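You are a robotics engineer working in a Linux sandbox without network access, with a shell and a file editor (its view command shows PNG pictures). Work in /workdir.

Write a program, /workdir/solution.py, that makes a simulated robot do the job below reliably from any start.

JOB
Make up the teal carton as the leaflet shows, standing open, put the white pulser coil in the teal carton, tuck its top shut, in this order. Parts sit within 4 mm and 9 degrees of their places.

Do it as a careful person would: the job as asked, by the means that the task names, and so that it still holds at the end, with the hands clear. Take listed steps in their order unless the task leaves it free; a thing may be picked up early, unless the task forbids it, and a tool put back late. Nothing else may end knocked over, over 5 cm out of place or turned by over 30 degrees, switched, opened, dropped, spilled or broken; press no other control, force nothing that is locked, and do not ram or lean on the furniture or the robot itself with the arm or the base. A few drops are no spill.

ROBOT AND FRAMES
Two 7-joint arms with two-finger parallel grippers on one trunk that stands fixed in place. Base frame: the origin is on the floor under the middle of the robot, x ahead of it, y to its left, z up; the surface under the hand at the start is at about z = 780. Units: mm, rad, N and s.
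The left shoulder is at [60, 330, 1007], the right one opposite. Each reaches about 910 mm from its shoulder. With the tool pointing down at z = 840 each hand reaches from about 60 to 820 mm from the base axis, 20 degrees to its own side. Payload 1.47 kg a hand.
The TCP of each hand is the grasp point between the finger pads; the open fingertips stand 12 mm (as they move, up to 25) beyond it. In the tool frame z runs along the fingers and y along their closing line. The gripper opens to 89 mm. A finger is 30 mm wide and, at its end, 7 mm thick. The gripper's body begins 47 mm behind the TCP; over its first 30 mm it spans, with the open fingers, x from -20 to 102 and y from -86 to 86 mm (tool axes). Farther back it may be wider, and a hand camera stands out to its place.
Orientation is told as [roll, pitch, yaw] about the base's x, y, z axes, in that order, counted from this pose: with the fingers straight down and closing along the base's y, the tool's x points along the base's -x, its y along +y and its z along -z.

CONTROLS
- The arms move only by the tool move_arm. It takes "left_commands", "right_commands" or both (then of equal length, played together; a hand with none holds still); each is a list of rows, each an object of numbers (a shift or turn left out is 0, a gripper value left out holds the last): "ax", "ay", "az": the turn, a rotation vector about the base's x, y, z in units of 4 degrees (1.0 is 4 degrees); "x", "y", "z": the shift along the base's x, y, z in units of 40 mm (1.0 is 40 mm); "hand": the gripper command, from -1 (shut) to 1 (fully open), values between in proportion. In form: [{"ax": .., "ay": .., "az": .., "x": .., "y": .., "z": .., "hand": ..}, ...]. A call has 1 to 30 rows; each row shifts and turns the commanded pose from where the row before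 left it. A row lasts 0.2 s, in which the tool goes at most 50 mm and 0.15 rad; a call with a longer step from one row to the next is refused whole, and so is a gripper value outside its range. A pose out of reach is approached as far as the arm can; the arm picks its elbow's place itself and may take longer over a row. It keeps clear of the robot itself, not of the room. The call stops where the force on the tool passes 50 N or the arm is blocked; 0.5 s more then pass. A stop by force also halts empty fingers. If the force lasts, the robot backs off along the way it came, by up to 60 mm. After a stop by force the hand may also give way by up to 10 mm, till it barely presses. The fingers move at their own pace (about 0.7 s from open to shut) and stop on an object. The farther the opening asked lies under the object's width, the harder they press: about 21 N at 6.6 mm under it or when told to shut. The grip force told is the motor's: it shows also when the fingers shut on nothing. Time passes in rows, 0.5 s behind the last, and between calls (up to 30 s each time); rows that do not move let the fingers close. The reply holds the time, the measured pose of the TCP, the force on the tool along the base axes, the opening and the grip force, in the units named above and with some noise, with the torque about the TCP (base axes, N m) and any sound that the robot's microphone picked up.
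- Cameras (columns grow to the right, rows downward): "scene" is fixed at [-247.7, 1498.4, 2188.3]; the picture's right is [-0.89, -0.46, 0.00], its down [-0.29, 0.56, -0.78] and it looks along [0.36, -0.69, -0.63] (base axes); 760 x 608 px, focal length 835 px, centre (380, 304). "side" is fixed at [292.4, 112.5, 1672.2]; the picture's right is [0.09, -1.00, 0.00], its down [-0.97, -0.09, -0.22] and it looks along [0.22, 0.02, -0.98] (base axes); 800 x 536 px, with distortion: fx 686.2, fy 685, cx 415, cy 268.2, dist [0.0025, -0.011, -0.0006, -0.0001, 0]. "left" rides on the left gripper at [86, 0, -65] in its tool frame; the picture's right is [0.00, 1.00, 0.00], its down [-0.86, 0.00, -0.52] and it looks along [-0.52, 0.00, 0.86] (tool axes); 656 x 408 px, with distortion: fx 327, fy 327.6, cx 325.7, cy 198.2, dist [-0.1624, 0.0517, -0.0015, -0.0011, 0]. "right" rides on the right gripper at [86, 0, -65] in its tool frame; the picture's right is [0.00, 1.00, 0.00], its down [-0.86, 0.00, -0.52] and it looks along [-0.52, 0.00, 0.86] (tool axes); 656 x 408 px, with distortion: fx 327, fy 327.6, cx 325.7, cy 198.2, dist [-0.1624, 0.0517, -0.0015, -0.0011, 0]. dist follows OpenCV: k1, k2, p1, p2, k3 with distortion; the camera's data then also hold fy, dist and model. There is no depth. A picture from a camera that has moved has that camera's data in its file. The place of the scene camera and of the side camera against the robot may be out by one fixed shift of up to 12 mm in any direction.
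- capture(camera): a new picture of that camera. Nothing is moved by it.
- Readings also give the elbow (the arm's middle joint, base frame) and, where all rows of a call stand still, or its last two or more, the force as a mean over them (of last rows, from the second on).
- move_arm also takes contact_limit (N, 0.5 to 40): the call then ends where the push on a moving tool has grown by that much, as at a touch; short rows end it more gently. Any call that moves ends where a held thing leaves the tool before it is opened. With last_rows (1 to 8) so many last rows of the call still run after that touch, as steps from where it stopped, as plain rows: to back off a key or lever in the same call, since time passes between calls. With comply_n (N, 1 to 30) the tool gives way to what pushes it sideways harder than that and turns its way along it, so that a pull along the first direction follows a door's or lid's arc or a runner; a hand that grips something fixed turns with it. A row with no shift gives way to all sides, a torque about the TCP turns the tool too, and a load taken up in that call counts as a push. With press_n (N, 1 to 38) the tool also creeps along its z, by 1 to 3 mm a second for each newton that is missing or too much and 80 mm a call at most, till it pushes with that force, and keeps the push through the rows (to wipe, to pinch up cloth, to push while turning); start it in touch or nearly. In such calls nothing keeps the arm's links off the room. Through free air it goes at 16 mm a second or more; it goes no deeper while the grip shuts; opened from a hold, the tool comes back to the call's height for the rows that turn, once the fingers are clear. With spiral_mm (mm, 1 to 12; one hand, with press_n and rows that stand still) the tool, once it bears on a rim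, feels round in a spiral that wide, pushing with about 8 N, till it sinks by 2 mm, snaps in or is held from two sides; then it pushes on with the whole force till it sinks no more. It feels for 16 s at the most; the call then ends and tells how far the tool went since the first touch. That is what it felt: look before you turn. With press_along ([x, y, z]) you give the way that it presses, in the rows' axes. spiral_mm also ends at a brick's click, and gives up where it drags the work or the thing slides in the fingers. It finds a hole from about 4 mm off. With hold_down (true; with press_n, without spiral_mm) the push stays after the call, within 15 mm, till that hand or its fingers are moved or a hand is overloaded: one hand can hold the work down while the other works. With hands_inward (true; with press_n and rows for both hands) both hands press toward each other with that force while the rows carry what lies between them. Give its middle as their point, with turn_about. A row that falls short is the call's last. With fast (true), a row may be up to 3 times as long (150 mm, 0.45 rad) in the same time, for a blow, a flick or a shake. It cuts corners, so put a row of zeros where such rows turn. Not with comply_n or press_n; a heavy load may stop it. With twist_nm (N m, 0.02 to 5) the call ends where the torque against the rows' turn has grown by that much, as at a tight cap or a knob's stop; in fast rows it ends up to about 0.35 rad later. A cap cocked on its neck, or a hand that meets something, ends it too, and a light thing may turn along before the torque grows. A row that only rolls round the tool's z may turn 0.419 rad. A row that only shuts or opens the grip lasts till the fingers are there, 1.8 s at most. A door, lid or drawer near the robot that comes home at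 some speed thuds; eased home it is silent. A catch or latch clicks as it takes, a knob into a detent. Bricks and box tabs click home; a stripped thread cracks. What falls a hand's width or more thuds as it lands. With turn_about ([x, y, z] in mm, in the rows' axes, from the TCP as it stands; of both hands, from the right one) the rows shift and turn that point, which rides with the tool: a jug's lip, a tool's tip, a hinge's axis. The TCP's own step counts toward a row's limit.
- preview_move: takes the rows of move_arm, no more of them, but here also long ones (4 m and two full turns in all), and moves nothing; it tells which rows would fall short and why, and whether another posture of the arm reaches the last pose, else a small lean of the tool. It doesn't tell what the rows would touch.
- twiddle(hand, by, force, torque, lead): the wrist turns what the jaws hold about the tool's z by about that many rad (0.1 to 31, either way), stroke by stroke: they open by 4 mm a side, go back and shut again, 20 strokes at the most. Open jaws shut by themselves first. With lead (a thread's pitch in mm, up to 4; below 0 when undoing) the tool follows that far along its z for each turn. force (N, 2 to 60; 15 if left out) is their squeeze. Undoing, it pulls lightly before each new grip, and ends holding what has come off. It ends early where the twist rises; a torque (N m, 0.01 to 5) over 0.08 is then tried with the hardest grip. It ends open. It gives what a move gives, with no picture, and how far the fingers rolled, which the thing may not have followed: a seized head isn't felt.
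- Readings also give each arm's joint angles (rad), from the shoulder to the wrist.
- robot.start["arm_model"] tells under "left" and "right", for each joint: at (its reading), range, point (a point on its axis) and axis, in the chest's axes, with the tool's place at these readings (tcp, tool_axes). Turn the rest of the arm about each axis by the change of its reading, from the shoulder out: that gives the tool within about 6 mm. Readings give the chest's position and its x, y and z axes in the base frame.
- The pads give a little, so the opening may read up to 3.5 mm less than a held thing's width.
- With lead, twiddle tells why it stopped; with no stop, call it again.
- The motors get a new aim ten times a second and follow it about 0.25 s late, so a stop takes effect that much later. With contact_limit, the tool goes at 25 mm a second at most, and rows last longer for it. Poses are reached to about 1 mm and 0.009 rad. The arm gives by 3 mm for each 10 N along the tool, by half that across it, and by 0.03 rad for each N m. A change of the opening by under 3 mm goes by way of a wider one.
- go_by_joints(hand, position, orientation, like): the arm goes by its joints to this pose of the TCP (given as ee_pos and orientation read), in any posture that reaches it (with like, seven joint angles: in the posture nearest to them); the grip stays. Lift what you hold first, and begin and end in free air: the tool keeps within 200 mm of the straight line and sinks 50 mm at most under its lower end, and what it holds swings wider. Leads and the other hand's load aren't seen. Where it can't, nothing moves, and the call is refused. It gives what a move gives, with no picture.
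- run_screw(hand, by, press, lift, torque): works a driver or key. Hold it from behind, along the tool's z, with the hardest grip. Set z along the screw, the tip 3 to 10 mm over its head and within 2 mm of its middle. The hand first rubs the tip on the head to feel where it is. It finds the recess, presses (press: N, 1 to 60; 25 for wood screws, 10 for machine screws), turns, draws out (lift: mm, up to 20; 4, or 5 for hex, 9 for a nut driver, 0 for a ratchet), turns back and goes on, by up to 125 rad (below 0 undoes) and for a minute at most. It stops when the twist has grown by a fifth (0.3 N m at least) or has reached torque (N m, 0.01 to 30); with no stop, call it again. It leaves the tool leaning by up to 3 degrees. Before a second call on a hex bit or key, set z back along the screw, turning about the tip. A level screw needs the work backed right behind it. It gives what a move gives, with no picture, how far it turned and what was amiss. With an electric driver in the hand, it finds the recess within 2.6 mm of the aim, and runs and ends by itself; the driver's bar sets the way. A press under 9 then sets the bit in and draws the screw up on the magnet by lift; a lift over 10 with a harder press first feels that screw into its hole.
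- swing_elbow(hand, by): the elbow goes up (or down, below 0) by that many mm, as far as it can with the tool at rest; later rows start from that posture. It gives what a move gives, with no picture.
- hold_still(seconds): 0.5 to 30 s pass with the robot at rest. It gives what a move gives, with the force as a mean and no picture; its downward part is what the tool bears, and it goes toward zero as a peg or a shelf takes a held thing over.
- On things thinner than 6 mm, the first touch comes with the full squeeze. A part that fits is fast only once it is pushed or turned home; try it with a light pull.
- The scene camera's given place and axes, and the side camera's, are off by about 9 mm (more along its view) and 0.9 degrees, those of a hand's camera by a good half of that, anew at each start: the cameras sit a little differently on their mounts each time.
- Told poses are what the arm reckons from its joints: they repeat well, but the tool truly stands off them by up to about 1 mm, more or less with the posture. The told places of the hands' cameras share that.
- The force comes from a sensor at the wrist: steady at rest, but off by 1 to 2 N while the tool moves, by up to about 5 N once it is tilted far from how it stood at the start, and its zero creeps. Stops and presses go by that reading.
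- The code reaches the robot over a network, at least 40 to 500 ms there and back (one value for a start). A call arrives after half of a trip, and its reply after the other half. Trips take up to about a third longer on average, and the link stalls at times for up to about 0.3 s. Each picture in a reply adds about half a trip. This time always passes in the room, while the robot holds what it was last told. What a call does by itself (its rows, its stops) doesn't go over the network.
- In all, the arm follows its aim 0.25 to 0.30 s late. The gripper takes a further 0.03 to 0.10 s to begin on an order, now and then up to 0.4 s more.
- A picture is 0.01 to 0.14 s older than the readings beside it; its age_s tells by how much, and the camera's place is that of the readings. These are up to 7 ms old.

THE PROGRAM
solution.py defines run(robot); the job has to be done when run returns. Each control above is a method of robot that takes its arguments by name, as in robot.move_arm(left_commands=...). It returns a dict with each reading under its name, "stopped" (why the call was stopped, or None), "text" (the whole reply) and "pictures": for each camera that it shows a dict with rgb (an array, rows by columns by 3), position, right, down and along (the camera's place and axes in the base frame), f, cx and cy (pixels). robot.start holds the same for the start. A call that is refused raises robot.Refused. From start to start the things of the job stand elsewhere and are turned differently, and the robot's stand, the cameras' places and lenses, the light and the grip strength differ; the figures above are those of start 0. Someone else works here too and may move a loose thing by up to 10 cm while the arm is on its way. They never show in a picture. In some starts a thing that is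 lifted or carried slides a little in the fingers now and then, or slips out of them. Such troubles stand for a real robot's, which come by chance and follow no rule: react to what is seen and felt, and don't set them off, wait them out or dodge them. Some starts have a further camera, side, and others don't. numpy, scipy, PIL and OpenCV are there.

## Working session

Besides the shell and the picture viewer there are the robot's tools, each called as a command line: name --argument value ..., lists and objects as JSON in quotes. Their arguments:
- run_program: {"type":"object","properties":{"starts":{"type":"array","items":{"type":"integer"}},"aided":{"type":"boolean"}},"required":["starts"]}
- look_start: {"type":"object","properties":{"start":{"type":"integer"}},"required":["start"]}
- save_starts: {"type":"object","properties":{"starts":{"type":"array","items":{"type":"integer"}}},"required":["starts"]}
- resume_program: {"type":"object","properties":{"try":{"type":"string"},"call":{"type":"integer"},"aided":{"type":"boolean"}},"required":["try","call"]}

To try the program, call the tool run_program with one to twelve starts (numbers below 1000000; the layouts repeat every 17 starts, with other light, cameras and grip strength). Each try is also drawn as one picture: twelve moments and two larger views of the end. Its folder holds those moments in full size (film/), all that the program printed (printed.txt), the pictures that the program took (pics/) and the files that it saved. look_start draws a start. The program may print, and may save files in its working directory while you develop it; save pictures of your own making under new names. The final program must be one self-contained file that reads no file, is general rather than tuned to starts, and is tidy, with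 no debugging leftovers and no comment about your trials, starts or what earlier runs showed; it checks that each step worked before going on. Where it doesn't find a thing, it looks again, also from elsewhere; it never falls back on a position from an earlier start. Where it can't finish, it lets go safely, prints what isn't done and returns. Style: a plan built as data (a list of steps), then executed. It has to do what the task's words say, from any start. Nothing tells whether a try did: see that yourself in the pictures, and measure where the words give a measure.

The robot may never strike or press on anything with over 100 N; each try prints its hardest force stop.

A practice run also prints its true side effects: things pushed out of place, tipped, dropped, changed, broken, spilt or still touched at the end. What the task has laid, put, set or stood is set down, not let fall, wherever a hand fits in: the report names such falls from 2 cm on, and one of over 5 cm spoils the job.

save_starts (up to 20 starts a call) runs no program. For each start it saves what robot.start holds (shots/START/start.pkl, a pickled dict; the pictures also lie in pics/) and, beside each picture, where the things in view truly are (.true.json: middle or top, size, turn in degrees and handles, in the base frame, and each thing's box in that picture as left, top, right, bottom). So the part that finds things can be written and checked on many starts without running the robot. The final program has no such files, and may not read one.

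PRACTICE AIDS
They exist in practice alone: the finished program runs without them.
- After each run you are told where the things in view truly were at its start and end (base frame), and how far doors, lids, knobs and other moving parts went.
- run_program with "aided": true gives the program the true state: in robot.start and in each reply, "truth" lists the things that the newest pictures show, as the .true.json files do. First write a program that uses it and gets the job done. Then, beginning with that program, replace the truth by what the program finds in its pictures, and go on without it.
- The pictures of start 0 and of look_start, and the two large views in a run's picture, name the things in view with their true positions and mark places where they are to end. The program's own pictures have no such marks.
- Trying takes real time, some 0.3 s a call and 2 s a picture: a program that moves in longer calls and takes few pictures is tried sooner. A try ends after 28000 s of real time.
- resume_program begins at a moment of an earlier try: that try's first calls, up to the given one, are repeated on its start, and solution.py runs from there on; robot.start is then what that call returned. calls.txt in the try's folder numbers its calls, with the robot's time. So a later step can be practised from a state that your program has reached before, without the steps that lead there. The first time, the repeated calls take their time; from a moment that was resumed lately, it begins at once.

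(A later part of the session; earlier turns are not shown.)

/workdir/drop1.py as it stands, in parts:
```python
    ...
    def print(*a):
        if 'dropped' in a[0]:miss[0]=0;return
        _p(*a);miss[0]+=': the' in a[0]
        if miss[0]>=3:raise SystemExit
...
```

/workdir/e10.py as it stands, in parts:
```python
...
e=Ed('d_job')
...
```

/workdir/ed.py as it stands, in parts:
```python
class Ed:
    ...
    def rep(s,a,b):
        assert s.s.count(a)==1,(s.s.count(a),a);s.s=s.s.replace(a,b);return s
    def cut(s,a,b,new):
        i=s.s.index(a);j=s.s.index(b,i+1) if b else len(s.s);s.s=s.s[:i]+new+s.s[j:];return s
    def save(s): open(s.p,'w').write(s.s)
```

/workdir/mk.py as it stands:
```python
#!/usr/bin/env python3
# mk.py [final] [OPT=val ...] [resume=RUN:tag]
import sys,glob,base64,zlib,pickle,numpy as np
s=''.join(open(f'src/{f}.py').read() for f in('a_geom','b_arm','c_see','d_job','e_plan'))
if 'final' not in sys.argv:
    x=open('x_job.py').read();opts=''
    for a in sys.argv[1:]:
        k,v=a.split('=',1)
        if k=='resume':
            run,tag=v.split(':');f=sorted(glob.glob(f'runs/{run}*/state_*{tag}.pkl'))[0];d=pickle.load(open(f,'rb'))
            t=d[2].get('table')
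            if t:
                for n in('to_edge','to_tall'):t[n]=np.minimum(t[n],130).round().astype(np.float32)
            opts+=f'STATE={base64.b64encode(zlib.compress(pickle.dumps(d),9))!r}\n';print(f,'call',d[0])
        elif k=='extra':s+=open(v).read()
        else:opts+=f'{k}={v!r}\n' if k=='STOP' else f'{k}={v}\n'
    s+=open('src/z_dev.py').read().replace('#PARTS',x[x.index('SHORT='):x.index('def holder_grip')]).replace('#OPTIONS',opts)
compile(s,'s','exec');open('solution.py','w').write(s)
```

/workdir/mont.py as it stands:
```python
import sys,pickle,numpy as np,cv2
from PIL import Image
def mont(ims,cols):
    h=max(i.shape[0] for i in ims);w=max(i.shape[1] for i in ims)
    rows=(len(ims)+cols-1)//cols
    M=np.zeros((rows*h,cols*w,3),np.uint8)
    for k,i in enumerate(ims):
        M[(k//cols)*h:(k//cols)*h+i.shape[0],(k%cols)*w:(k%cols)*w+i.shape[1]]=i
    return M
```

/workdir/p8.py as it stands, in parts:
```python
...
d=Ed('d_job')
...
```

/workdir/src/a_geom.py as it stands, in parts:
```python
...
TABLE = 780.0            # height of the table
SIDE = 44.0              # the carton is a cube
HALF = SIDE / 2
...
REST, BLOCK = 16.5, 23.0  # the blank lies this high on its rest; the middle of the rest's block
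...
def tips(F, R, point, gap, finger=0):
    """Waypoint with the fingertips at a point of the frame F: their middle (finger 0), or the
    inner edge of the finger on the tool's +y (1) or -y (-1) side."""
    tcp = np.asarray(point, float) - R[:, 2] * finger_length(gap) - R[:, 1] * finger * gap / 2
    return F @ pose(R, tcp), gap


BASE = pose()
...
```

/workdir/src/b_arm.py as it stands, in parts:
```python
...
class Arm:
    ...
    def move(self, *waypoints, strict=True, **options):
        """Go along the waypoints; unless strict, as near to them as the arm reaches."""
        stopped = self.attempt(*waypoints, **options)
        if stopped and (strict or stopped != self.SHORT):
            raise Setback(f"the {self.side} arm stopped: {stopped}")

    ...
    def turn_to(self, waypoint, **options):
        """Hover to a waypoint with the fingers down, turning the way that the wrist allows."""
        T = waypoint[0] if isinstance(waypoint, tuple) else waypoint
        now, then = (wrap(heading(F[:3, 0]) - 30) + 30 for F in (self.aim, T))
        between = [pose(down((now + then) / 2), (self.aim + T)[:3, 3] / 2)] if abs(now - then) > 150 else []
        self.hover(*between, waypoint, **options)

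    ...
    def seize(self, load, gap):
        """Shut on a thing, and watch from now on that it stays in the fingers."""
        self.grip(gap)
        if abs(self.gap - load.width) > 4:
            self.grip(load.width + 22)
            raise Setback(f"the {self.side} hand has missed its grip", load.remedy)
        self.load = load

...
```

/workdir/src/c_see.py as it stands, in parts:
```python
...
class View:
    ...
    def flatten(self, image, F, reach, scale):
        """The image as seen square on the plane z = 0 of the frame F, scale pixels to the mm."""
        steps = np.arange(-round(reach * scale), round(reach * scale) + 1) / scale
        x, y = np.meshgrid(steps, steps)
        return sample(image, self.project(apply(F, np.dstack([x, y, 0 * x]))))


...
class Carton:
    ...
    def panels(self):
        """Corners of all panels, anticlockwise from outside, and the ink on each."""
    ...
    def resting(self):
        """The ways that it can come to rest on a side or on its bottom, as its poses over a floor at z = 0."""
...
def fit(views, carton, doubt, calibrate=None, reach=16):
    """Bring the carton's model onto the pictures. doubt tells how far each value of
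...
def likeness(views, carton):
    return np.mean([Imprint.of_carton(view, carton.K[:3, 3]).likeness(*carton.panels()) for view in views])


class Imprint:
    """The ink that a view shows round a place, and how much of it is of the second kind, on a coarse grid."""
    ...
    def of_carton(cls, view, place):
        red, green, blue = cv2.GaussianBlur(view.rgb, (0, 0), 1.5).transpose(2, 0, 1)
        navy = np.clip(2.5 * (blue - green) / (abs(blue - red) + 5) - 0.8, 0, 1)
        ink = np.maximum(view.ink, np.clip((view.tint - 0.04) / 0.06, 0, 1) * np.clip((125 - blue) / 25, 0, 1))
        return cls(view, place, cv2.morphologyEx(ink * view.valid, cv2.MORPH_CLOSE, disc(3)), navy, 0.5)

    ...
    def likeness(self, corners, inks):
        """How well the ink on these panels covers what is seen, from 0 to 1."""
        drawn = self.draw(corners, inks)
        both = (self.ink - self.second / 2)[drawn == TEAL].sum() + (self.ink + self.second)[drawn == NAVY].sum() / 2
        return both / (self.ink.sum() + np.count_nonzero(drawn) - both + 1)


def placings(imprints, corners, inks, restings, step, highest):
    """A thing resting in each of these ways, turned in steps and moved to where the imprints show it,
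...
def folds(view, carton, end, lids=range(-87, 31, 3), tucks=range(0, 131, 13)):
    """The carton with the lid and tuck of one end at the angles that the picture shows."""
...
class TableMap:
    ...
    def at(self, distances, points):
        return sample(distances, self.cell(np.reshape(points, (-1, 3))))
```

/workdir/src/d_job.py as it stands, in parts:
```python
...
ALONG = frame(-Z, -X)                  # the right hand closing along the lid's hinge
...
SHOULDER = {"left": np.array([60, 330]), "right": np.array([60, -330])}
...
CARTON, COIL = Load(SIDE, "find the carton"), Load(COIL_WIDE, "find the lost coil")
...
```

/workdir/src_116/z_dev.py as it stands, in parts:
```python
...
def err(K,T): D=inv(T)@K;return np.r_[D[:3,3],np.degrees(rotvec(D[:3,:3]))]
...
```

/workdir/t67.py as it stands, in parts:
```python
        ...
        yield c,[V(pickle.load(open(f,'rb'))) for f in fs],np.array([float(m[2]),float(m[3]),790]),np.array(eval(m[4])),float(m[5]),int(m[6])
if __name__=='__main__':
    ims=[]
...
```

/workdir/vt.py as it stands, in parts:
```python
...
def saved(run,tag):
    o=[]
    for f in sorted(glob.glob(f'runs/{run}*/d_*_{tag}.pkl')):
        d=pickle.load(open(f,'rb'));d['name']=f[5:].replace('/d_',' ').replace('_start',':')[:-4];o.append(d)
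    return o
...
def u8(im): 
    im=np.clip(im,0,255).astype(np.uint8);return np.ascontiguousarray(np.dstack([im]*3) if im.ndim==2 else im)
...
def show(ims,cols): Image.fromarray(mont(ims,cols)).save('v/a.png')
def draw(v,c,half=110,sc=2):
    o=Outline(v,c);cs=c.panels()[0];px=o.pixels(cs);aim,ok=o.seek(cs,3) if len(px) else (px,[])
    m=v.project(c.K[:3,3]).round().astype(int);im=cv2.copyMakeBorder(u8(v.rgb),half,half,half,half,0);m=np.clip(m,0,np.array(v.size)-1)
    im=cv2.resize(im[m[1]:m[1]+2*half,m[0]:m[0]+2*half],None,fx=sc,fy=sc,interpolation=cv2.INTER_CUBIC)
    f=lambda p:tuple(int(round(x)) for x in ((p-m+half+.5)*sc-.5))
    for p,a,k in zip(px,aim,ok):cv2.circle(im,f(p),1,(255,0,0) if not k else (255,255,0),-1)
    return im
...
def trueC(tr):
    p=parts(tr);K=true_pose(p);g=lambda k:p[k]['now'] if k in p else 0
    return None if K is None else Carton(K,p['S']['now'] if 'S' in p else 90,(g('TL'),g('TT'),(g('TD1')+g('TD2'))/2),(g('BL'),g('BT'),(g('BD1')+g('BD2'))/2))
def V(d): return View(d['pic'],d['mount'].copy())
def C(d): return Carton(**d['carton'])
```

```bash
cd /workdir && cat src/z_dev.py && cat vt.py && cat t68.py && cat probe15.py && ls runs | tail -8 && ls runs/126_start83 | head -80
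```

```text
# ======== dev overlay
import pickle,base64,sys
np.set_printoptions(precision=1,suppress=True,linewidth=170)
#PARTS
LOG=[]
DEV=dict(calls=0,tag='',n=0,truth=None,line='',job=None)
def err(K,T): D=inv(T)@K;return np.r_[D[:3,3],np.degrees(rotvec(D[:3,:3]))]
def note(*a): DEV['line']+=' '+' '.join(f'{x:.1f}' if isinstance(x,float) else str(x) for x in a)
class Spy:
    def __init__(s,robot): s.r=robot;s.start=robot.start;s.Refused=robot.Refused
    def __getattr__(s,n):
        def f(**k):
            DEV['calls']+=1;o=getattr(s.r,n)(**k)
            if n=='capture':
                j=DEV['job'];DEV['truth']=o.get('truth');DEV['n']+=1
                pickle.dump(dict(pic=o['pictures'][k['camera']],truth=o.get('truth'),left=j.left.pose,right=j.right.pose,side=k['camera'],gaps=(j.left.gap,j.right.gap),mount=getattr(j,k['camera']).mount.copy(),carton=j.carton and vars(j.carton)),open(f"d_{DEV['calls']:04d}_{DEV['tag']}.pkl",'wb'))
            elif o.get('stopped') and 'held thing' not in o['stopped'] and DEV['tag']!='stand':note('<'+o['stopped'][:60]+'>')
            if n=='move_arm' and np.linalg.norm(o['right_moment'])>.25 and np.linalg.norm(o['right_contact_force'])>2.5 and DEV['tag'] not in('push_flaps','survey'):note(f"M{np.linalg.norm(o['right_moment']):.2f}@{DEV['calls']}")
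            if n=='move_arm' and o.get('truth'):DEV['truth']=o['truth']
            LOG.append((DEV['calls'],DEV['tag'],n,k,{a:b for a,b in o.items() if a not in('pictures','truth')}))
            if DEV['tag']=='open_blank' and o.get('truth') and trueC(o['truth']):T=trueC(o['truth']);LOG[-1][4]['dev']='S%.0f %s'%(T.corner,apply(inv(DEV['job'].rest),T.edges)[:,::2].ravel().round())
            return o
        return f
def angles(end,keys='L T D1 D2',f='.0f'):
    p=parts(DEV['truth']);return '/'.join(f"{p[end[0].upper()+k]['now']:{f}}" if end[0].upper()+k in p else '-' for k in keys.split())
_fit=fit
def fit(views,carton,doubt,calibrate=None,reach=16):
    c,q=_fit(views,carton,doubt,calibrate,reach);p=parts(DEV['truth']);K=true_pose(p)
    if VERBOSE and reach!=5 and K is not None:note(f'q{q:.2f}',err(c.K,K).round(1).tolist().__str__().replace(' ',''),f"S{c.corner:.0f}/{p['S']['now'] if 'S' in p else -1:.0f}")
    elif reach!=5 and DEV['tag'] not in('lift_carton','find_carton','put_blank_back') and (q<.55 or K is not None and c.corner>30 and abs(err(c.K,K)[:3]).max()>3.5):note(f'q{q:.2f}',err(c.K,K).round(0).astype(int) if K is not None else '')
    return c,q
def trueC(tr):
    p=parts(tr);K=true_pose(p);g=lambda k:p[k]['now'] if k in p else 0
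    return None if K is None else Carton(K,p['S']['now'] if 'S' in p else 90,(g('TL'),g('TT'),(g('TD1')+g('TD2'))/2),(g('BL'),g('BT'),(g('BD1')+g('BD2'))/2))
def judge(name,f):
    def g(*a):
        c,q=f(*a);T=trueC(DEV['truth'])
        if T and (name=='locate' or T.quarter or q<.6 or abs(err(c.K,T.K)).max()>4):note(f"{name} {q:.2f} k{'U' if T.upright else T.quarter} S{T.corner:.0f} tilt{np.degrees(np.arcsin(T.K[2,1])):.0f}",str(err(c.K,T.K).round().astype(int).tolist()).replace(' ',''))
        if name=='locate' and PEEK and T and np.linalg.norm((T.K[:3,3]-a[2])[:2])<60:return replace(c,K=T.K,corner=T.corner),1
        return c,q
    return g
locate,refit=judge('locate',locate),judge('refit',refit)
_in=Job.inspect
def inspect(s,end,*a):
    r=_in(s,end,*a);T=trueC(DEV['truth'])
    if T and INSPECT:note('E'+str(err(s.E,T.K@ENDS[end])[:3].round(1).tolist()).replace(' ',''),'off'+str(err(s.held,T.K)[:4].round().astype(int).tolist()).replace(' ',''))
    return r
Job.inspect=inspect;INSPECT=0
def wrap_step(step):
    def action(job,*a):
        DEV['tag']=step.action.__name__+''.join(x[0] for x in a)
        pickle.dump((DEV['calls'],step.name,{k:(vars(v) if k in('carton','table') and v else v) for k,v in vars(job).items() if k not in('link','left','right','views')},[{k:(tuple(v) if k=='load' and v else v) for k,v in vars(x).items() if k!='link'} for x in(job.left,job.right)]),open(f"state_{DEV['calls']:04d}_{DEV['tag']}.pkl",'wb'))
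        c0=DEV['calls']
        try:
            r=step.action(job,*a);n=step.action.__name__
            if n=='survey':note('spot',job.spot[:2,3],round(heading(job.spot[:3,0])),'mount',job.right.mount[:3])
            pass
            if n=='tuck':note('>',angles(a[0],f='.1f'))
            if n in('put_coil','centre_coil','finish','pick_coil','survey') and 'coil' in parts(DEV['truth']):
                c=parts(DEV['truth'])['coil'];K=true_pose(parts(DEV['truth']))
                if n=='put_coil' and K is not None:note(apply(inv(K),c['centre'])[::2],wrap(c['yaw']-heading(K[:3,0]),90).round())
                elif n=='centre_coil' and K is not None:note(apply(inv(K),c['centre'])[::2],wrap(c['yaw']-heading(K[:3,0]),90).round(),'seen',apply(inv(job.carton.K),job.coil[:3,3])[::2],wrap(heading(job.coil[:3,0])-heading(job.carton.K[:3,0]),90).round())
                elif n!='finish' and np.linalg.norm(job.coil[:2,3]-c['centre'][:2])>2:note('coil err',job.coil[:2,3]-c['centre'][:2])
            return r
        finally:
            if DEV['line']:print(f"{c0} {DEV['tag']}:{DEV['line']}");DEV['line']=''
            if STOP==DEV['tag']:raise SystemExit
    return step._replace(action=action)
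_ce=cut_edges
def cut_edges(v,E):
    a=_ce(v,E);note(f"{a[1]:.0f}({angles(DEV['tag'][-1],'T')})");return a
_sl=Job.sight_lid
def sight_lid(s,end,*v):
    a=_sl(s,end,*v);note(f"lid{getattr(s.carton,end)[0]:.0f}({angles(end,'L')})");return a
Job.sight_lid=sight_lid
_sf=Job.sight_folds
def sight_folds(s,end):
    a=_sf(s,end);t=angles(end,'L T')
    if DEV['tag']!='widen' and ('-'==t[-1] or t[:2]=='-/' or abs(np.array(a)-np.array(t.split('/'),float)).max()>9 or a[1]<42):note('saw %.0f/%.0f'%a,'true',t)
    return a
Job.sight_folds=sight_folds
_aim=Job.aim_tuck
def aim_tuck(s,end):
    note('['+angles(end));r=_aim(s,end);note(angles(end,'L T','.1f')+']');return r
Job.aim_tuck=aim_tuck
_ly=Job.sight_lying
def sight_lying(s):
    _ly(s);T=trueC(DEV['truth'])
    if T and T.corner<60:note('edges',*[apply(inv(s.rest),c.edges)[:,::2].round().astype(int).tolist().__str__().replace(' ','')+'S%.0f'%c.corner for c in(s.carton,T)])
Job.sight_lying=sight_lying
_att=Arm.attempt
def attempt(s,*w,**o):
    r=_att(s,*w,**o)
    if DEV['tag']=='open_blank' and s.opening==37 and VERBOSE==0 and PEEK==2:
        s.look();T=trueC(DEV['truth']);rest=DEV['job'].rest
        if T:
            sl=rot(Y,T.corner)@Z;P=apply(T.K,[HALF*(sl+Z),-HALF*(sl+Z),HALF*(sl-Z)]);Q=apply(inv(s.pose),P)
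            note(f'S{T.corner:.0f} gap{s.gap:.0f} depth far/near',(finger_length(s.gap)-Q[:2,2]).round(),'C',apply(inv(rest),P[2])[[0,2]])
    if r=='it fell short':
        T=w[-1][0] if isinstance(w[-1],tuple) else w[-1];note('short',T[:3,3].round(),round(heading(T[:3,0])),(s.pose-T)[:3,3].round(),np.array(s.read('joint angles')))
    return r
Arm.attempt=attempt
VERBOSE,PEEK,STOP,STATE,DONE=0,0,'',None,0
#OPTIONS
if 'hook' in globals():hook()
PLAN=[wrap_step(s) for s in PLAN];REMEDIES=[wrap_step(s) for s in REMEDIES]
def run(robot):
    resumed=STATE and robot.start['clock']>0
    if resumed:robot.start.setdefault('pictures',{})
    job=DEV['job']=Job(Spy(robot));plan=PLAN;DEV['truth']=robot.start.get('truth')
    if resumed:
        DEV['calls'],name,state,arms=pickle.loads(__import__('zlib').decompress(base64.b64decode(STATE)))
        names=[s.name for s in PLAN];i=names.index(name) if name in names else DONE
        plan=[Step('resume',lambda job:name)]+[s._replace(action=lambda *a:None) if s.lasting and k<i else s for k,s in enumerate(PLAN)]
        for k,v in state.items():
            if k=='carton' and v:v=Carton(**v)
            if k=='table' and v:t=TableMap.__new__(TableMap);vars(t).update(v);v=t
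            setattr(job,k,v)
        for a,d in zip((job.left,job.right),arms):vars(a).update(d);a.load=None if not a.load else CARTON if a.side=='left' else COIL
    try:execute(job,plan,REMEDIES)
    except SystemExit:pass
    finally:pickle.dump(LOG,open('log.pkl','wb'))
    print('calls',DEV['calls'],'t',round(job.link.reading['clock']))
# offline vision helpers
import json,glob,os,sys,time
from mont import *
for f in ('a_geom','b_arm','c_see','d_job'):exec(compile(open(f'/workdir/src/{f}.py').read(),f,'exec'))
np.set_printoptions(precision=1,suppress=True,linewidth=150)
src=open('/workdir/x_job.py').read();exec(src[src.index('SHORT='):src.index('def holder_grip')])
def shot(n,cam):
    d=pickle.load(open(f'shots/{n}/start.pkl','rb'));tr=[]
    for c in ('left','right','scene'):tr+=json.load(open(f'shots/{n}/pics/000_{c}.true.json'))['things']
    return View(d['pictures'][cam],np.zeros(6)),tr
def saved(run,tag):
    o=[]
    for f in sorted(glob.glob(f'runs/{run}*/d_*_{tag}.pkl')):
        d=pickle.load(open(f,'rb'));d['name']=f[5:].replace('/d_',' ').replace('_start',':')[:-4];o.append(d)
    return o
def trueW(tr):
    g=parts(tr)['G'];R=rot(Z,g['yaw']+180);p=np.array(g['top'])+R@[-22,20.55,0];p[2]=TABLE;return pose(R,p)
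def u8(im): 
    im=np.clip(im,0,255).astype(np.uint8);return np.ascontiguousarray(np.dstack([im]*3) if im.ndim==2 else im)
def label(im,t): cv2.putText(im,str(t),(2,12),0,.45,(255,255,0),1);return im
def show(ims,cols): Image.fromarray(mont(ims,cols)).save('v/a.png')
def draw(v,c,half=110,sc=2):
    o=Outline(v,c);cs=c.panels()[0];px=o.pixels(cs);aim,ok=o.seek(cs,3) if len(px) else (px,[])
    m=v.project(c.K[:3,3]).round().astype(int);im=cv2.copyMakeBorder(u8(v.rgb),half,half,half,half,0);m=np.clip(m,0,np.array(v.size)-1)
    im=cv2.resize(im[m[1]:m[1]+2*half,m[0]:m[0]+2*half],None,fx=sc,fy=sc,interpolation=cv2.INTER_CUBIC)
    f=lambda p:tuple(int(round(x)) for x in ((p-m+half+.5)*sc-.5))
    for p,a,k in zip(px,aim,ok):cv2.circle(im,f(p),1,(255,0,0) if not k else (255,255,0),-1)
    return im
def err(K,T): D=inv(T)@K;return np.r_[D[:3,3],np.degrees(rotvec(D[:3,:3]))]
def trueC(tr):
    p=parts(tr);K=true_pose(p);g=lambda k:p[k]['now'] if k in p else 0
    return None if K is None else Carton(K,p['S']['now'] if 'S' in p else 90,(g('TL'),g('TT'),(g('TD1')+g('TD2'))/2),(g('BL'),g('BT'),(g('BD1')+g('BD2'))/2))
def V(d): return View(d['pic'],d['mount'].copy())
def C(d): return Carton(**d['carton'])
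from t67 import *
def restof(run):
    for f in sorted(glob.glob(f'runs/{run}/state_*.pkl'))[::-1]:
        try:return pickle.load(open(f,'rb'))[2]['rest']
        except Exception:pass
for run in sys.argv[1:]:
    rest=apply(restof(run), list(product((-42, 50), (-25, 25), (0, 19))));seen=[]
    for c,vs,P,true,yaw,tilt in triples(run):
        if any(np.linalg.norm(P-q)<6 and np.linalg.norm(true-t)<3 for q,t in seen):continue
        seen.append((P,true))
        vs=[v.without(rest) for v in vs];s,Cc=locate_coil(vs,P)
        cand=min([np.linalg.norm((p-P)[:2]) for v in vs for p in coil_patches(v)]+[999])
        print(run,c,'off %3.0f cand %3.0f'%(np.linalg.norm((true-P)[:2]),cand),f'{s:.2f} up{np.degrees(np.arccos(Cc[2,2])):.0f}/{tilt} err',(apply(Cc,10*Z)-true)[:2].round(),round(wrap(heading(Cc[:3,0])-yaw,180)))

def hook():
    def ct():
        c=parts(DEV['truth'] or []).get('coil');return c and (c['centre'],c['yaw'],c['tilt'])
    _lc=locate_coil
    def lc(views,place):
        s,C=_lc(views,place)
        if C is None:note(f'\n  @{DEV["calls"]} blocked',place[:2].round())
        else:note(f'\n  @{DEV["calls"]} lc',place[:2].round(),f'{s:.2f} up{np.degrees(np.arccos(C[2,2])):.0f}',apply(C,10*Z).round(),round(heading(C[:3,0])),'true',ct())
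        return s,C
    globals()['locate_coil']=lc
    i=[s.name for s in PLAN].index("put the coil in");old=PLAN[i].action;once=[]
    def put_coil(job):
        if once:return old(job)
        once.append(1);arm=job.right;K=job.carton.K[:3,3];c=job.coil[:3,3]
        rng=np.random.default_rng(int(K[1]*7)%1000)
        p=K+unit((c-K)*(1,1,0))*APART;p[2]=TABLE+58
        toward=heading(p[:2]-SHOULDER['right'])
        arm.turn_to(pose(down(toward),p+62*Z));R=max((rot(Z,toward)@rot(X,a)@down(0) for a in(-50,50)),key=lambda R:R[:,2]@(K-p));arm.hover(pose(R,p+62*Z),strict=False)
        arm.hover(pose(R,p),strict=False)
        arm.release(50);job.link.wait(1);arm.rise(TABLE+160);arm.hover(pose(down(toward),p+110*Z))
        raise Setback('dropped on purpose','find the lost coil')
    PLAN[i]=PLAN[i]._replace(action=put_coil)
124_start11
124_start16
124_start4
125_start75
125_start84
125_start86
126_start80
126_start83
calls.txt
d_0004_survey.pkl
d_0006_survey.pkl
d_0008_survey.pkl
d_0013_survey.pkl
d_0015_survey.pkl
d_0017_survey.pkl
d_0022_sight_blank.pkl
d_0024_sight_blank.pkl
d_0026_sight_blank.pkl
d_0028_sight_blank.pkl
d_0030_open_blank.pkl
d_0032_open_blank.pkl
d_0043_lift_carton.pkl
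d_0045_lift_carton.pkl
d_0052_square.pkl
d_0054_square.pkl
d_0063_square.pkl
d_0065_square.pkl
d_0073_creaseb.pkl
d_0080_pinch_flaps.pkl
d_0081_tuckb.pkl
d_0083_tuckb.pkl
d_0091_tuckb.pkl
d_0093_tuckb.pkl
d_0095_tuckb.pkl
d_0097_tuckb.pkl
d_0101_tuckb.pkl
d_0103_tuckb.pkl
d_0114_turn_over.pkl
d_0116_turn_over.pkl
d_0124_creaset.pkl
d_0126_lay_back.pkl
d_0145_stand.pkl
d_0147_stand.pkl
d_0152_pick_coil.pkl
d_0154_pick_coil.pkl
d_0168_find_lost_coil.pkl
d_0173_stand_coil.pkl
d_0175_stand_coil.pkl
d_0177_stand_coil.pkl
d_0192_find_carton.pkl
d_0194_find_carton.pkl
d_0196_find_carton.pkl
d_0201_find_carton.pkl
d_0203_find_carton.pkl
d_0205_find_carton.pkl
d_0207_find_carton.pkl
d_0214_find_carton.pkl
d_0216_find_carton.pkl
d_0218_find_carton.pkl
d_0223_find_carton.pkl
d_0225_find_carton.pkl
d_0227_find_carton.pkl
d_0229_find_carton.pkl
d_0236_find_carton.pkl
d_0238_find_carton.pkl
d_0240_find_carton.pkl
d_0245_find_carton.pkl
d_0247_find_carton.pkl
d_0249_find_carton.pkl
d_0251_find_carton.pkl
d_0258_find_carton.pkl
d_0260_find_carton.pkl
d_0262_find_carton.pkl
d_0267_find_carton.pkl
d_0269_find_carton.pkl
d_0271_find_carton.pkl
d_0273_find_carton.pkl
d_0280_find_carton.pkl
d_0282_find_carton.pkl
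d_0284_find_carton.pkl
d_0289_find_carton.pkl
d_0291_find_carton.pkl
d_0293_find_carton.pkl
d_0295_find_carton.pkl
film
film.png
log.pkl
pics
```

```bash
cd /workdir && cut -c1-220 runs/126_start83/printed.txt | tail -70; echo ......; cut -c1-220 runs/126_start80/printed.txt | tail -60
```

```text
1 survey: spot [473. 164.] 23 mount [ 0.1  5.  -2.1]
80 tuckb: lid-28(-28) [63/48/85/88 85(85) 86(86) 104(104) 61.6/104.5] lid90(90) > 90.0/104.5/89.3/94.6
put the coil in: dropped on purpose
168 stand_coil: 
  @177 lc [487.  96.] 0.63 up90 [477.  88. 792.] 64 true ([477.0, 89.0, 792.0], -113.0, 90)
stand the coil up: the coil lies too near the carton
180 restand: M0.29@183
restand the carton: the right hand has missed its grip
187 find_carton: locate 0.29 kU S90 tilt90 [2,3,-3,0,92,0] locate 0.25 kU S90 tilt90 [3,-3,-2,5,35,5]
find the carton: the carton is not in sight
210 find_carton: locate 0.36 kU S90 tilt90 [0,0,0,0,1,0] locate 0.36 kU S90 tilt90 [0,0,0,0,1,0]
find the carton: the carton is not in sight
232 find_carton: locate 0.37 kU S90 tilt90 [0,0,1,-1,0,0] locate 0.25 kU S90 tilt90 [3,0,-1,2,32,3]
find the carton: the carton is not in sight
254 find_carton: locate 0.25 kU S90 tilt90 [-3,3,-3,2,173,2] locate 0.37 kU S90 tilt90 [0,-1,1,-1,0,0]
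find the carton: the carton is not in sight
276 find_carton: locate 0.31 kU S90 tilt90 [0,0,1,-1,90,1] locate 0.24 kU S90 tilt90 [5,2,1,1,70,1]
find the carton: the carton is not in sight
Not done: put the coil in, centre the coil, steady the carton, fold the top dust flaps, tuck the top shut, let go
calls 299 t 549
......
1 survey: spot [ 557. -136.] -8 mount [-0.2 -2.7  2.4]
80 tuckb: lid-29(-28) [64/68/86/88 86(86) 88(86) 95(95) 100(101) 63.2/101.1] lid89(90) > 90.0/101.1/89.3/93.3
put the coil in: dropped on purpose
170 stand_coil: 
  @179 lc [ 535. -100.] 0.53 up0 [ 523. -109.  790.] -160 true ([523.0, -109.0, 790.0], 17.0, 0)
pick up the coil: the coil lies too near the carton
restand the carton: the right hand has missed its grip
190 find_carton: locate 0.32 kU S92 tilt90 [0,0,0,0,1,-1] short [858. -87. 968.] -109 [-157.   -3.   -0.] [ 0.3  1.1  0.2  0.3 -0.1  1.7  0.4] short [874. -20. 983.] 21 [-173.  -70.  -16.] [ 0.3  1.1  0.2  0.3 -0.1  1.7 
find the carton: the carton is not in sight
219 find_carton: short [841. -83. 968.] -108 [-140.   -4.   -0.] [ 0.3  1.1  0.2  0.4 -0.   1.7  0.5] short [856. -16. 983.] 22 [-155.  -71.  -15.] [ 0.3  1.1  0.2  0.4 -0.   1.7  0.5] short [806.  34. 968.] 142 [-106. -
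find the carton: the carton is not in sight
247 find_carton: short [844. -82. 968.] -108 [-145.   -4.    0.] [ 0.3  1.1  0.2  0.4 -0.1  1.7  0.4] short [859. -15. 983.] 22 [-161.  -70.  -17.] [ 0.3  1.1  0.2  0.4 -0.1  1.7  0.4] short [809.  35. 968.] 142 [-112. -
find the carton: the carton is not in sight
275 find_carton: short [838. -86. 968.] -109 [-137.   -3.    0.] [ 0.3  1.1  0.2  0.3 -0.   1.7  0.5] short [853. -19. 983.] 21 [-152.  -70.  -16.] [ 0.3  1.1  0.2  0.3 -0.   1.7  0.5] short [804.  31. 968.] 141 [-103. -
find the carton: the carton is not in sight
303 find_carton: short [843. -85. 968.] -109 [-143.   -3.   -0.] [ 0.3  1.1  0.2  0.4 -0.   1.7  0.4] short [858. -18. 983.] 21 [-158.  -70.  -16.] [ 0.3  1.1  0.2  0.4 -0.   1.7  0.4] short [809.  32. 968.] 141 [-109. -
find the carton: the carton is not in sight
Not done: pick up the coil, put the coil in, centre the coil, steady the carton, fold the top dust flaps, tuck the top shut, let go
calls 332 t 545
```

```bash
cd /workdir && cat > t69.py <<'E'
from vt import *
def trip(run,tag='find_carton'):
    ds=saved(run,tag);i=0
    while i+2<len(ds):
        cs=[int(d['name'].split()[1][:4]) for d in ds[i:i+3]]
        if cs[2]-cs[0]==4:
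            vs=[V(d) for d in ds[i:i+3]]
            # the place faced
            P=[d['right'][:3,3]+d['right'][:3,:3]@(25,0,180) for d in ds[i:i+3]]
            if np.ptp(P,axis=0).max()<12:
                yield cs[0],ds[i:i+3],vs,np.mean(P,0);i+=3;continue
        i+=1
if __name__=='__main__':
  ims=[]
  for run in sys.argv[1:]:
    for k,(c,ds,vs,P) in enumerate(trip(run)):
        if k>=2:break
        T=trueC(ds[-1]['truth']);c0=C(ds[0])
        print(run,c,P.round(),T and (T.K[:3,3].round(),T.top,T.bottom),c0.top,c0.bottom)
        if T is None:continue
        M=replace(c0,K=T.K)
        for v in vs:
            im=Imprint.of_carton(v,P)
            print('  ',round(im.likeness(*M.panels()),2),round(im.likeness(*T.panels()),2))
            rgb=v.flatten(v.rgb,im.F,90,1.5);dr=im.draw(*M.panels())
            o=np.dstack([(dr>0)*255,im.ink*255,im.second*255])
            ims+=[u8(rgb),u8(cv2.resize(np.float32(o),rgb.shape[:2],interpolation=0))]
  show(ims,6)
E
python3 t69.py 126_start83 126_start80
```

```text
126_start83 192 [473. 164. 802.] (array([478., 170., 804.]), (-59.5, 67.4, 50.9), (90.0, 104.5, 92.0)) (np.float64(-72.0), np.float64(64.60950222699654), np.float64(-25.0)) (np.float64(90.0), np.float64(101.0), np.float64(90.0))
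   0.49 0.51
   0.0 0.01
   0.63 0.64
126_start83 214 [473. 163. 802.] (array([478., 170., 804.]), (-59.5, 67.4, 50.9), (90.0, 104.5, 92.0)) (np.float64(-72.0), np.float64(64.60950222699654), np.float64(-25.0)) (np.float64(90.0), np.float64(101.0), np.float64(90.0))
   0.45 0.47
   0.0 0.01
   0.63 0.64
126_start80 195 [ 557. -137.  802.] (array([ 561., -128.,  804.]), (-59.0, 68.8, -37.9), (90.0, 101.1, 91.35)) (np.float64(-72.0), np.float64(64.5581340132532), np.float64(-25.0)) (np.float64(90.0), np.float64(101.0), np.float64(90.0))
   0.35 0.34
   0.0 0.0
   0.64 0.6
126_start80 201 [717. -77. 787.] (array([ 561., -128.,  804.]), (-59.0, 68.8, -37.9), (90.0, 101.1, 91.35)) (np.float64(-72.0), np.float64(64.5581340132532), np.float64(-25.0)) (np.float64(90.0), np.float64(101.0), np.float64(90.0))
   0.0 0.0
   0.0 0.0
   0.0 0.0
```

View /workdir/v/a.png

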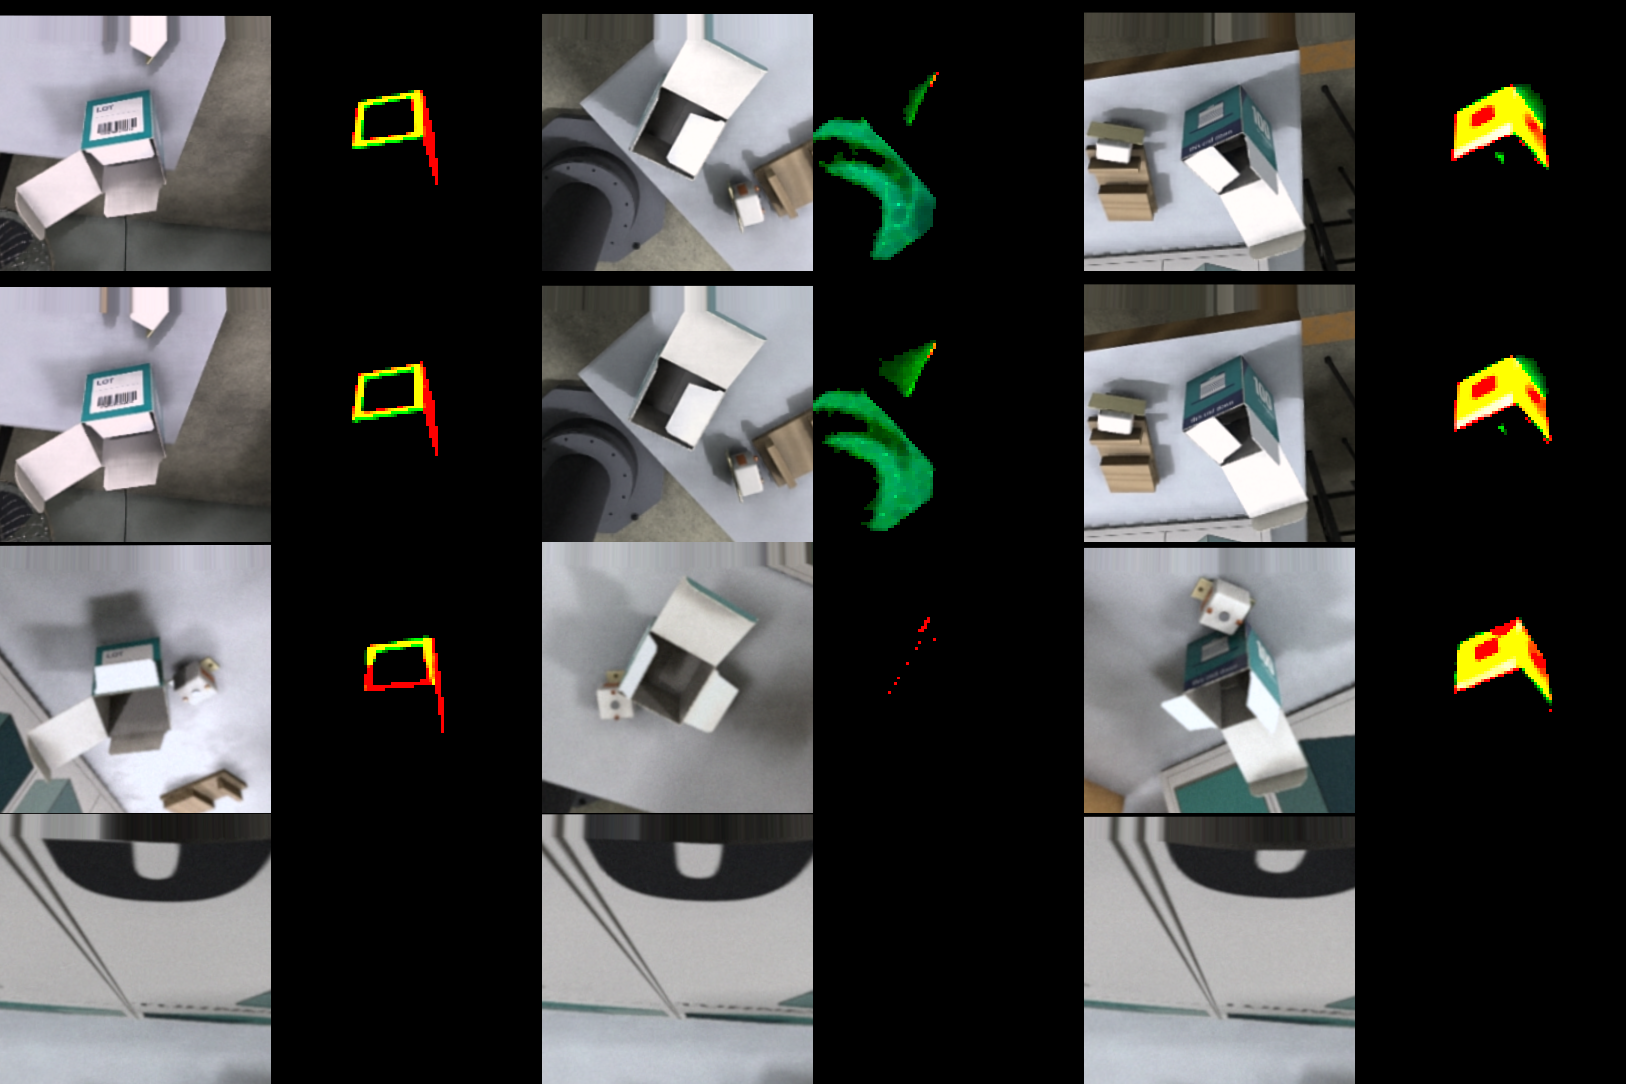

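```bash
cd /workdir && ls -d runs/*/d_*_find_carton.pkl | cut -d/ -f2 | uniq -c | tr '\n' ' '; cat > t70.py <<'E'
from t69 import *
def locate2(views, carton, place):
    imprints, shut = [Imprint.of_carton(view, place) for view in views], carton.bottom[0] > 80
    shapes = [replace(carton, K=BASE, corner=corner) for corner in ((90,) if shut else (6, 28, 62, 90, 118))]
    guesses = [(score, replace(shape, K=K)) for shape in shapes for some in (imprints, imprints[::2])
               for score, K in placings(some, *shape.panels(), shape.resting(), 15, REST)]
    fits = [fit(views, guess, (6, 6, 6, 8, 10, 8, 10 * (not shut), 8, 8, 8, 8), reach=10)[0]
            for _, guess in sorted(guesses, key=lambda guess: -guess[0])[:12]]
    scores = np.array([[imprint.likeness(*found.panels()) for imprint in imprints] for found in fits])
    best = scores.sum(1).argmax()
    return fits[best], np.sort(scores[best])[1:].mean()
for run in sys.argv[1:]:
    seen=[]
    for c,ds,vs,P in trip(run):
        T=trueC(ds[-1]['truth']);c0=C(ds[0])
        if T is None:continue
        key=np.r_[P,T.K[:3,3]]
        if any(abs(key-k).max()<3 for k in seen):continue
        seen.append(key);off=np.linalg.norm((T.K[:3,3]-P)[:2])
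        Q=np.r_[T.K[:2,3]+(4,-3),TABLE+HALF] if off<40 else P
        s=f"{run} {c} off{off:.0f} k{'U' if T.upright else T.quarter} S{T.corner:.0f}"
        for f in (locate,locate2):
            t=time.time();cc,q=f(vs,c0,Q);e=err(cc.K,T.K);s+=f" | {q:.2f} d{np.linalg.norm(e[:3]):.0f} r{np.linalg.norm(e[3:]):.0f} {time.time()-t:.0f}s"
        print(s,flush=True)
E
R=($(ls -d runs/*/d_*_find_carton.pkl | cut -d/ -f2 | uniq | tail -26)); n=${#R[@]}; (OMP_NUM_THREADS=1 timeout 250 python3 t70.py ${R[@]:0:$((n/2))} > /tmp/a.txt 2>&1 & OMP_NUM_THREADS=1 timeout 250 python3 t70.py ${R[@]:$((n/2))} > /tmp/b.txt 2>&1; wait); cat /tmp/a.txt /tmp/b.txt
```

```text
    162 055_start2      36 056_start2       4 058_start2      20 059_start2      20 061_start14      12 062_start14       4 065_start20       4 065_start21      20 065_start23      20 073_start14       6 075_start29      34 082_start43       6 085_start43       6 114_start84       6 114_start87      50 126_start80      35 126_start83 055_start2 81 off10 k0 S100 | 0.52 d7 r18 4s | 0.64 d7 r18 5s
055_start2 125 off32 k3 S88 | 0.73 d3 r1 4s | 0.75 d3 r1 6s
055_start2 180 off12 k0 S91 | 0.68 d2 r1 4s | 0.69 d2 r1 6s
056_start2 81 off52 k3 S79 | 0.53 d9 r7 4s | 0.73 d1 r1 6s
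056_start2 136 off8 k0 S92 | 0.69 d2 r0 4s | 0.76 d2 r0 6s
056_start2 183 off13 k0 S78 | 0.67 d2 r1 4s | 0.70 d2 r1 5s
056_start2 271 off47 k3 S86 | 0.67 d1 r1 4s | 0.71 d1 r1 6s
056_start2 326 off10 k0 S90 | 0.64 d2 r1 4s | 0.75 d2 r1 6s
056_start2 370 off29 k1 S90 | 0.71 d1 r1 4s | 0.76 d1 r1 6s
056_start2 425 off11 k0 S93 | 0.72 d2 r1 4s | 0.73 d2 r1 6s
056_start2 469 off9 k0 S89 | 0.69 d2 r1 4s | 0.70 d2 r1 6s
058_start2 146 off5 k0 S91 | 0.62 d1 r1 2s | 0.70 d1 r1 3s
059_start2 148 off5 k0 S91 | 0.62 d1 r0 2s | 0.71 d1 r0 3s
059_start2 237 off32 k3 S90 | 0.45 d2 r1 3s | 0.64 d2 r1 3s
059_start2 245 off16 k3 S90 | 0.45 d2 r0 2s | 0.56 d1 r3 3s
075_start29 52 off14 k3 S80 | 0.63 d1 r1 4s | 0.66 d1 r1 6s
082_start43 90 off234 k0 S-0 | 0.00 d430 r9 4s | 0.00 d430 r9 5s
082_start43 105 off517 k0 S-0 | 0.20 d628 r104 4s | 0.30 d628 r104 6s
082_start43 111 off427 k0 S-0 | 0.00 d564 r0 4s | 0.00 d564 r0 6s
082_start43 129 off435 k0 S-0 | 0.45 d521 r100 4s | 0.46 d521 r100 6s
082_start43 151 off369 k0 S-0 | 0.56 d517 r57 4s | 0.56 d517 r57 6s
082_start43 170 off446 k0 S-0 | 0.50 d607 r93 4s | 0.49 d578 r122 5s
082_start43 176 off440 k0 S-0 | 0.52 d603 r92 4s | 0.54 d549 r96 6s
114_start84 166 off32 k0 S91 | 0.68 d1 r0 2s | 0.70 d1 r0 3s
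114_start87 157 off99 k0 S91 | 0.00 d97 r122 2s | 0.00 d97 r122 3s
114_start87 164 off29 k0 S91 | 0.65 d1 r1 2s | 0.70 d1 r1 3s
126_start80 195 off9 kU S92 | 0.31 d1 r3 2s | 0.48 d0 r2 3s
126_start80 201 off165 kU S92 | 0.00 d191 r174 2s | 0.00 d191 r174 3s
126_start80 229 off164 kU S92 | 0.00 d189 r174 2s | 0.00 d189 r174 3s
126_start83 192 off8 kU S90 | 0.38 d1 r0 2s | 0.56 d1 r1 3s
```

```bash
cd /workdir && python3 - <<'E'
from ed import Ed
Ed('c_see').cut('''    """Find how the carton has come to rest near a place; returns it''','''def folds(view''','''    """Find how the carton has come to rest near a place; returns it, and its likeness to the pictures.
    The middle one of the three views is from above, where an open top shows no print."""
    imprints, shut = [Imprint.of_carton(view, place) for view in views], carton.bottom[0] > 80
    shapes = [replace(carton, K=BASE, corner=corner) for corner in ((90,) if shut else (6, 28, 62, 90, 118))]
    guesses = [(score, replace(shape, K=K)) for shape in shapes for some in (imprints, imprints[::2])
               for score, K in placings(some, *shape.panels(), shape.resting(), 15, REST)]
    fits = [fit(views, guess, (6, 6, 6, 8, 10, 8, 10 * (not shut), 8, 8, 8, 8), reach=10)[0]
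            for _, guess in sorted(guesses, key=lambda guess: -guess[0])[:12]]
    scores = np.array([[imprint.likeness(*found.panels()) for imprint in imprints] for found in fits])
    best = scores.sum(1).argmax()
    return fits[best], np.sort(scores[best])[1:].mean()


''').save()
Ed('d_job').rep('''                off = np.linalg.norm(place - last)
                if off > 350 or self.table.at(self.table.to_tall, place)[0] < 3:
''','''                off, reach = np.linalg.norm(place - last), np.linalg.norm(place[:2] - SHOULDER["right"])
                if off > 350 or reach > 720 or self.table.at(self.table.to_tall, place)[0] < 3:
''').rep('''        arm.turn_to(tips(E, ALONG, (0, 0, 75), 66))
        arm.move(tips(E, ALONG, (0, 0, 30), 66), tips(E, ALONG, (0, 0, -8.5), SIDE)[0], step=15)
        arm.seize(CARTON, 38)
''','''        arm.turn_to(tips(E, ALONG, (0, -35, 75), 85, -1))   # one finger goes round the flap that is bent outward
        arm.move(tips(E, ALONG, (0, -35, 25), 85, -1), tips(E, ALONG, (0, -28, -8.5), 78, -1), step=10)
        arm.move(tips(E, ALONG, (0, -24, -8.5), 74, -1), tips(E, ALONG, (0, 0, -8.5), SIDE + 2), step=2)
        arm.seize(CARTON, 38)
''').save()
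E
sed -n '/^def locate(/,/^def folds/p' src/c_see.py | head -20; ls runs/126_start8*/state_*restand*; ./mk.py resume=126_start83:restand DONE=14; grep -n "def cut" -A8 ed.py
```

```text
def locate(views, carton, place):
    """Find how the carton has come to rest near a place; returns it, and its likeness to the pictures.
    The middle one of the three views is from above, where an open top shows no print."""
    imprints, shut = [Imprint.of_carton(view, place) for view in views], carton.bottom[0] > 80
    shapes = [replace(carton, K=BASE, corner=corner) for corner in ((90,) if shut else (6, 28, 62, 90, 118))]
    guesses = [(score, replace(shape, K=K)) for shape in shapes for some in (imprints, imprints[::2])
               for score, K in placings(some, *shape.panels(), shape.resting(), 15, REST)]
    fits = [fit(views, guess, (6, 6, 6, 8, 10, 8, 10 * (not shut), 8, 8, 8, 8), reach=10)[0]
            for _, guess in sorted(guesses, key=lambda guess: -guess[0])[:12]]
    scores = np.array([[imprint.likeness(*found.panels()) for imprint in imprints] for found in fits])
    best = scores.sum(1).argmax()
    return fits[best], np.sort(scores[best])[1:].mean()


def folds(view, carton, end, lids=range(-87, 31, 3), tucks=range(0, 131, 13)):
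runs/126_start80/state_0183_restand.pkl
runs/126_start83/state_0180_restand.pkl
runs/126_start83/state_0180_restand.pkl call 180
5:    def cut(s,a,b,new):
6-        i=s.s.index(a);j=s.s.index(b,i+1) if b else len(s.s);s.s=s.s[:i]+new+s.s[j:];return s
7-    def save(s): open(s.p,'w').write(s.s)
```

resume_program --try "126_start83" --call 180 --aided true

```text
start 83: the program ran to its end; ended at 647 s after 176 calls; force stops 0; side effects: none; picture: runs/127_start83/film.png
truly, at the start (base frame, mm): white pulser coil middle [536.0, -62.0, 790.0], turned -153.0 degrees; teal carton top [548.0, 51.0, 819.0], turned 171.0 degrees; back box flap middle [565.0, -294.0, 915.0], turned to -18.0 degrees (shut 90.0, open -18.0); top tuck middle [519.0, 150.0, 802.0], turned to 0.0 degrees (shut 90.0, open 0.0); left box flap middle [456.0, -380.0, 912.0], turned to -18.0 degrees (shut 90.0, open -18.0); top lid middle [515.0, 122.0, 802.0], turned to 0.0 degrees (shut 90.0, open 0.0); bottom label-side dust flap middle [502.0, 47.0, 799.0], turned to -0.0 degrees (shut 90.0, open 0.0); bottom tuck middle [540.0, 0.0, 796.0], turned to -0.0 degrees (shut 90.0, open 0.0); sealed carton middle [495.0, -333.0, 850.0], turned 0.0 degrees; carton panel middle [508.0, 78.0, 802.0], turned to 6.0 degrees (shut 0.0, open 90.0); bottom lid middle [544.0, 28.0, 796.0], turned to -0.0 degrees (shut 90.0, open 0.0); top far-side dust flap middle [555.0, 104.0, 800.0], turned to 0.0 degrees (shut 90.0, open 0.0); bottom far-side dust flap middle [547.0, 40.0, 799.0], turned to 0.0 degrees (shut 90.0, open 0.0); sealed carton middle [542.0, -333.0, 850.0], turned 0.0 degrees; carton panel middle [551.0, 72.0, 800.0], turned to 6.0 degrees (shut 0.0, open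 90.0); blank rest middle [532.0, 75.0, 789.0], turned -99.0 degrees
truly, at the end (base frame, mm): teal carton middle [505.0, -121.0, 803.0], turned -68.0 degrees; white pulser coil middle [527.0, -112.0, 792.0], turned 112.0 degrees; teal carton top [526.0, -113.0, 783.0], turned -68.0 degrees; blank rest middle [535.0, 70.0, 789.0], turned -93.0 degrees; top far-side dust flap middle [523.0, -102.0, 825.0], turned to 89.3 degrees (shut 90.0, open 0.0); top lid middle [526.0, -112.0, 826.0], turned to 90.0 degrees (shut 90.0, open 0.0); top label-side dust flap middle [529.0, -123.0, 825.0], turned to 90.6 degrees (shut 90.0, open 0.0); carton panel middle [518.0, -92.0, 803.0], turned to 90.3 degrees (shut 0.0, open 90.0); top tuck middle [508.0, -120.0, 819.0], turned to 101.4 degrees (shut 90.0, open 0.0); carton panel middle [547.0, -104.0, 803.0], turned to 90.3 degrees (shut 0.0, open 90.0); side panel middle [534.0, -133.0, 803.0], turned to 90.3 degrees (shut 0.0, open 90.0); bottom far-side dust flap middle [521.0, -102.0, 781.0], turned to 89.4 degrees (shut 90.0, open 0.0); back box flap middle [565.0, -294.0, 915.0], turned to -18.0 degrees (shut 90.0, open -18.0); bottom tuck middle [545.0, -105.0, 787.0], turned to 104.5 degrees (shut 90.0, open 0.0); bottom lid middle [526.0, -113.0, 780.0], turned to 90.0 degrees (shut 90.0, open 0.0); bottom label-side dust flap middle [531.0, -122.0, 781.0], turned to 89.3 degrees (shut 90.0, open 0.0)
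truly, parts that move: back box flap turns from 90 (shut) to -18 (open) degrees: -18 at the start, -18 to -18 on the way, -18 at the end; top tuck turns from 90 (shut) to 0 (open) degrees: 0 at the start, 0 to 101.4 on the way, 101.4 at the end; left box flap turns from 90 (shut) to -18 (open) degrees: -18 at the start, -18 to -18 on the way, -18 at the end; top lid turns from 90 (shut) to 0 (open) degrees: 0 at the start, -91.6 to 90 on the way, 90 at the end; bottom label-side dust flap turns from 90 (shut) to 0 (open) degrees: -0 at the start, -0 to 94.6 on the way, 89.3 at the end; bottom tuck turns from 90 (shut) to 0 (open) degrees: -0 at the start, -0 to 104.5 on the way, 104.5 at the end; carton panel turns from 0 (shut) to 90 (open) degrees: 6 at the start, 6 to 6 on the way, 6 at the end; bottom lid turns from 90 (shut) to 0 (open) degrees: -0 at the start, -58.2 to 90 on the way, 90 at the end
180 restand: <stopped in row 11 (right hand): the force on the tool change>
229 stand_coil: <stopped in row 9 (right hand): the force on the tool changed>
pick up the coil: the right hand has lost its load
289 put_coil: [-0.6  0.1] -0.0
297 centre_coil: [-0.6  0.1] -0.0 seen [0.2 0.6] -1.0
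324 tuckt: lid-72(-62) [62/69/85/89 86(84) 86(84) 96(97) 102(101) 61.3/101.4] lid90(90) > 90.0/101.4/89.3/90.6
349 finish: lid90(90)
The coil is in the carton, and the carton is shut.
calls 356 t 647
```

```bash
cd /workdir && ./mk.py resume=126_start80:restand DONE=14
```

```text
runs/126_start80/state_0183_restand.pkl call 183
```

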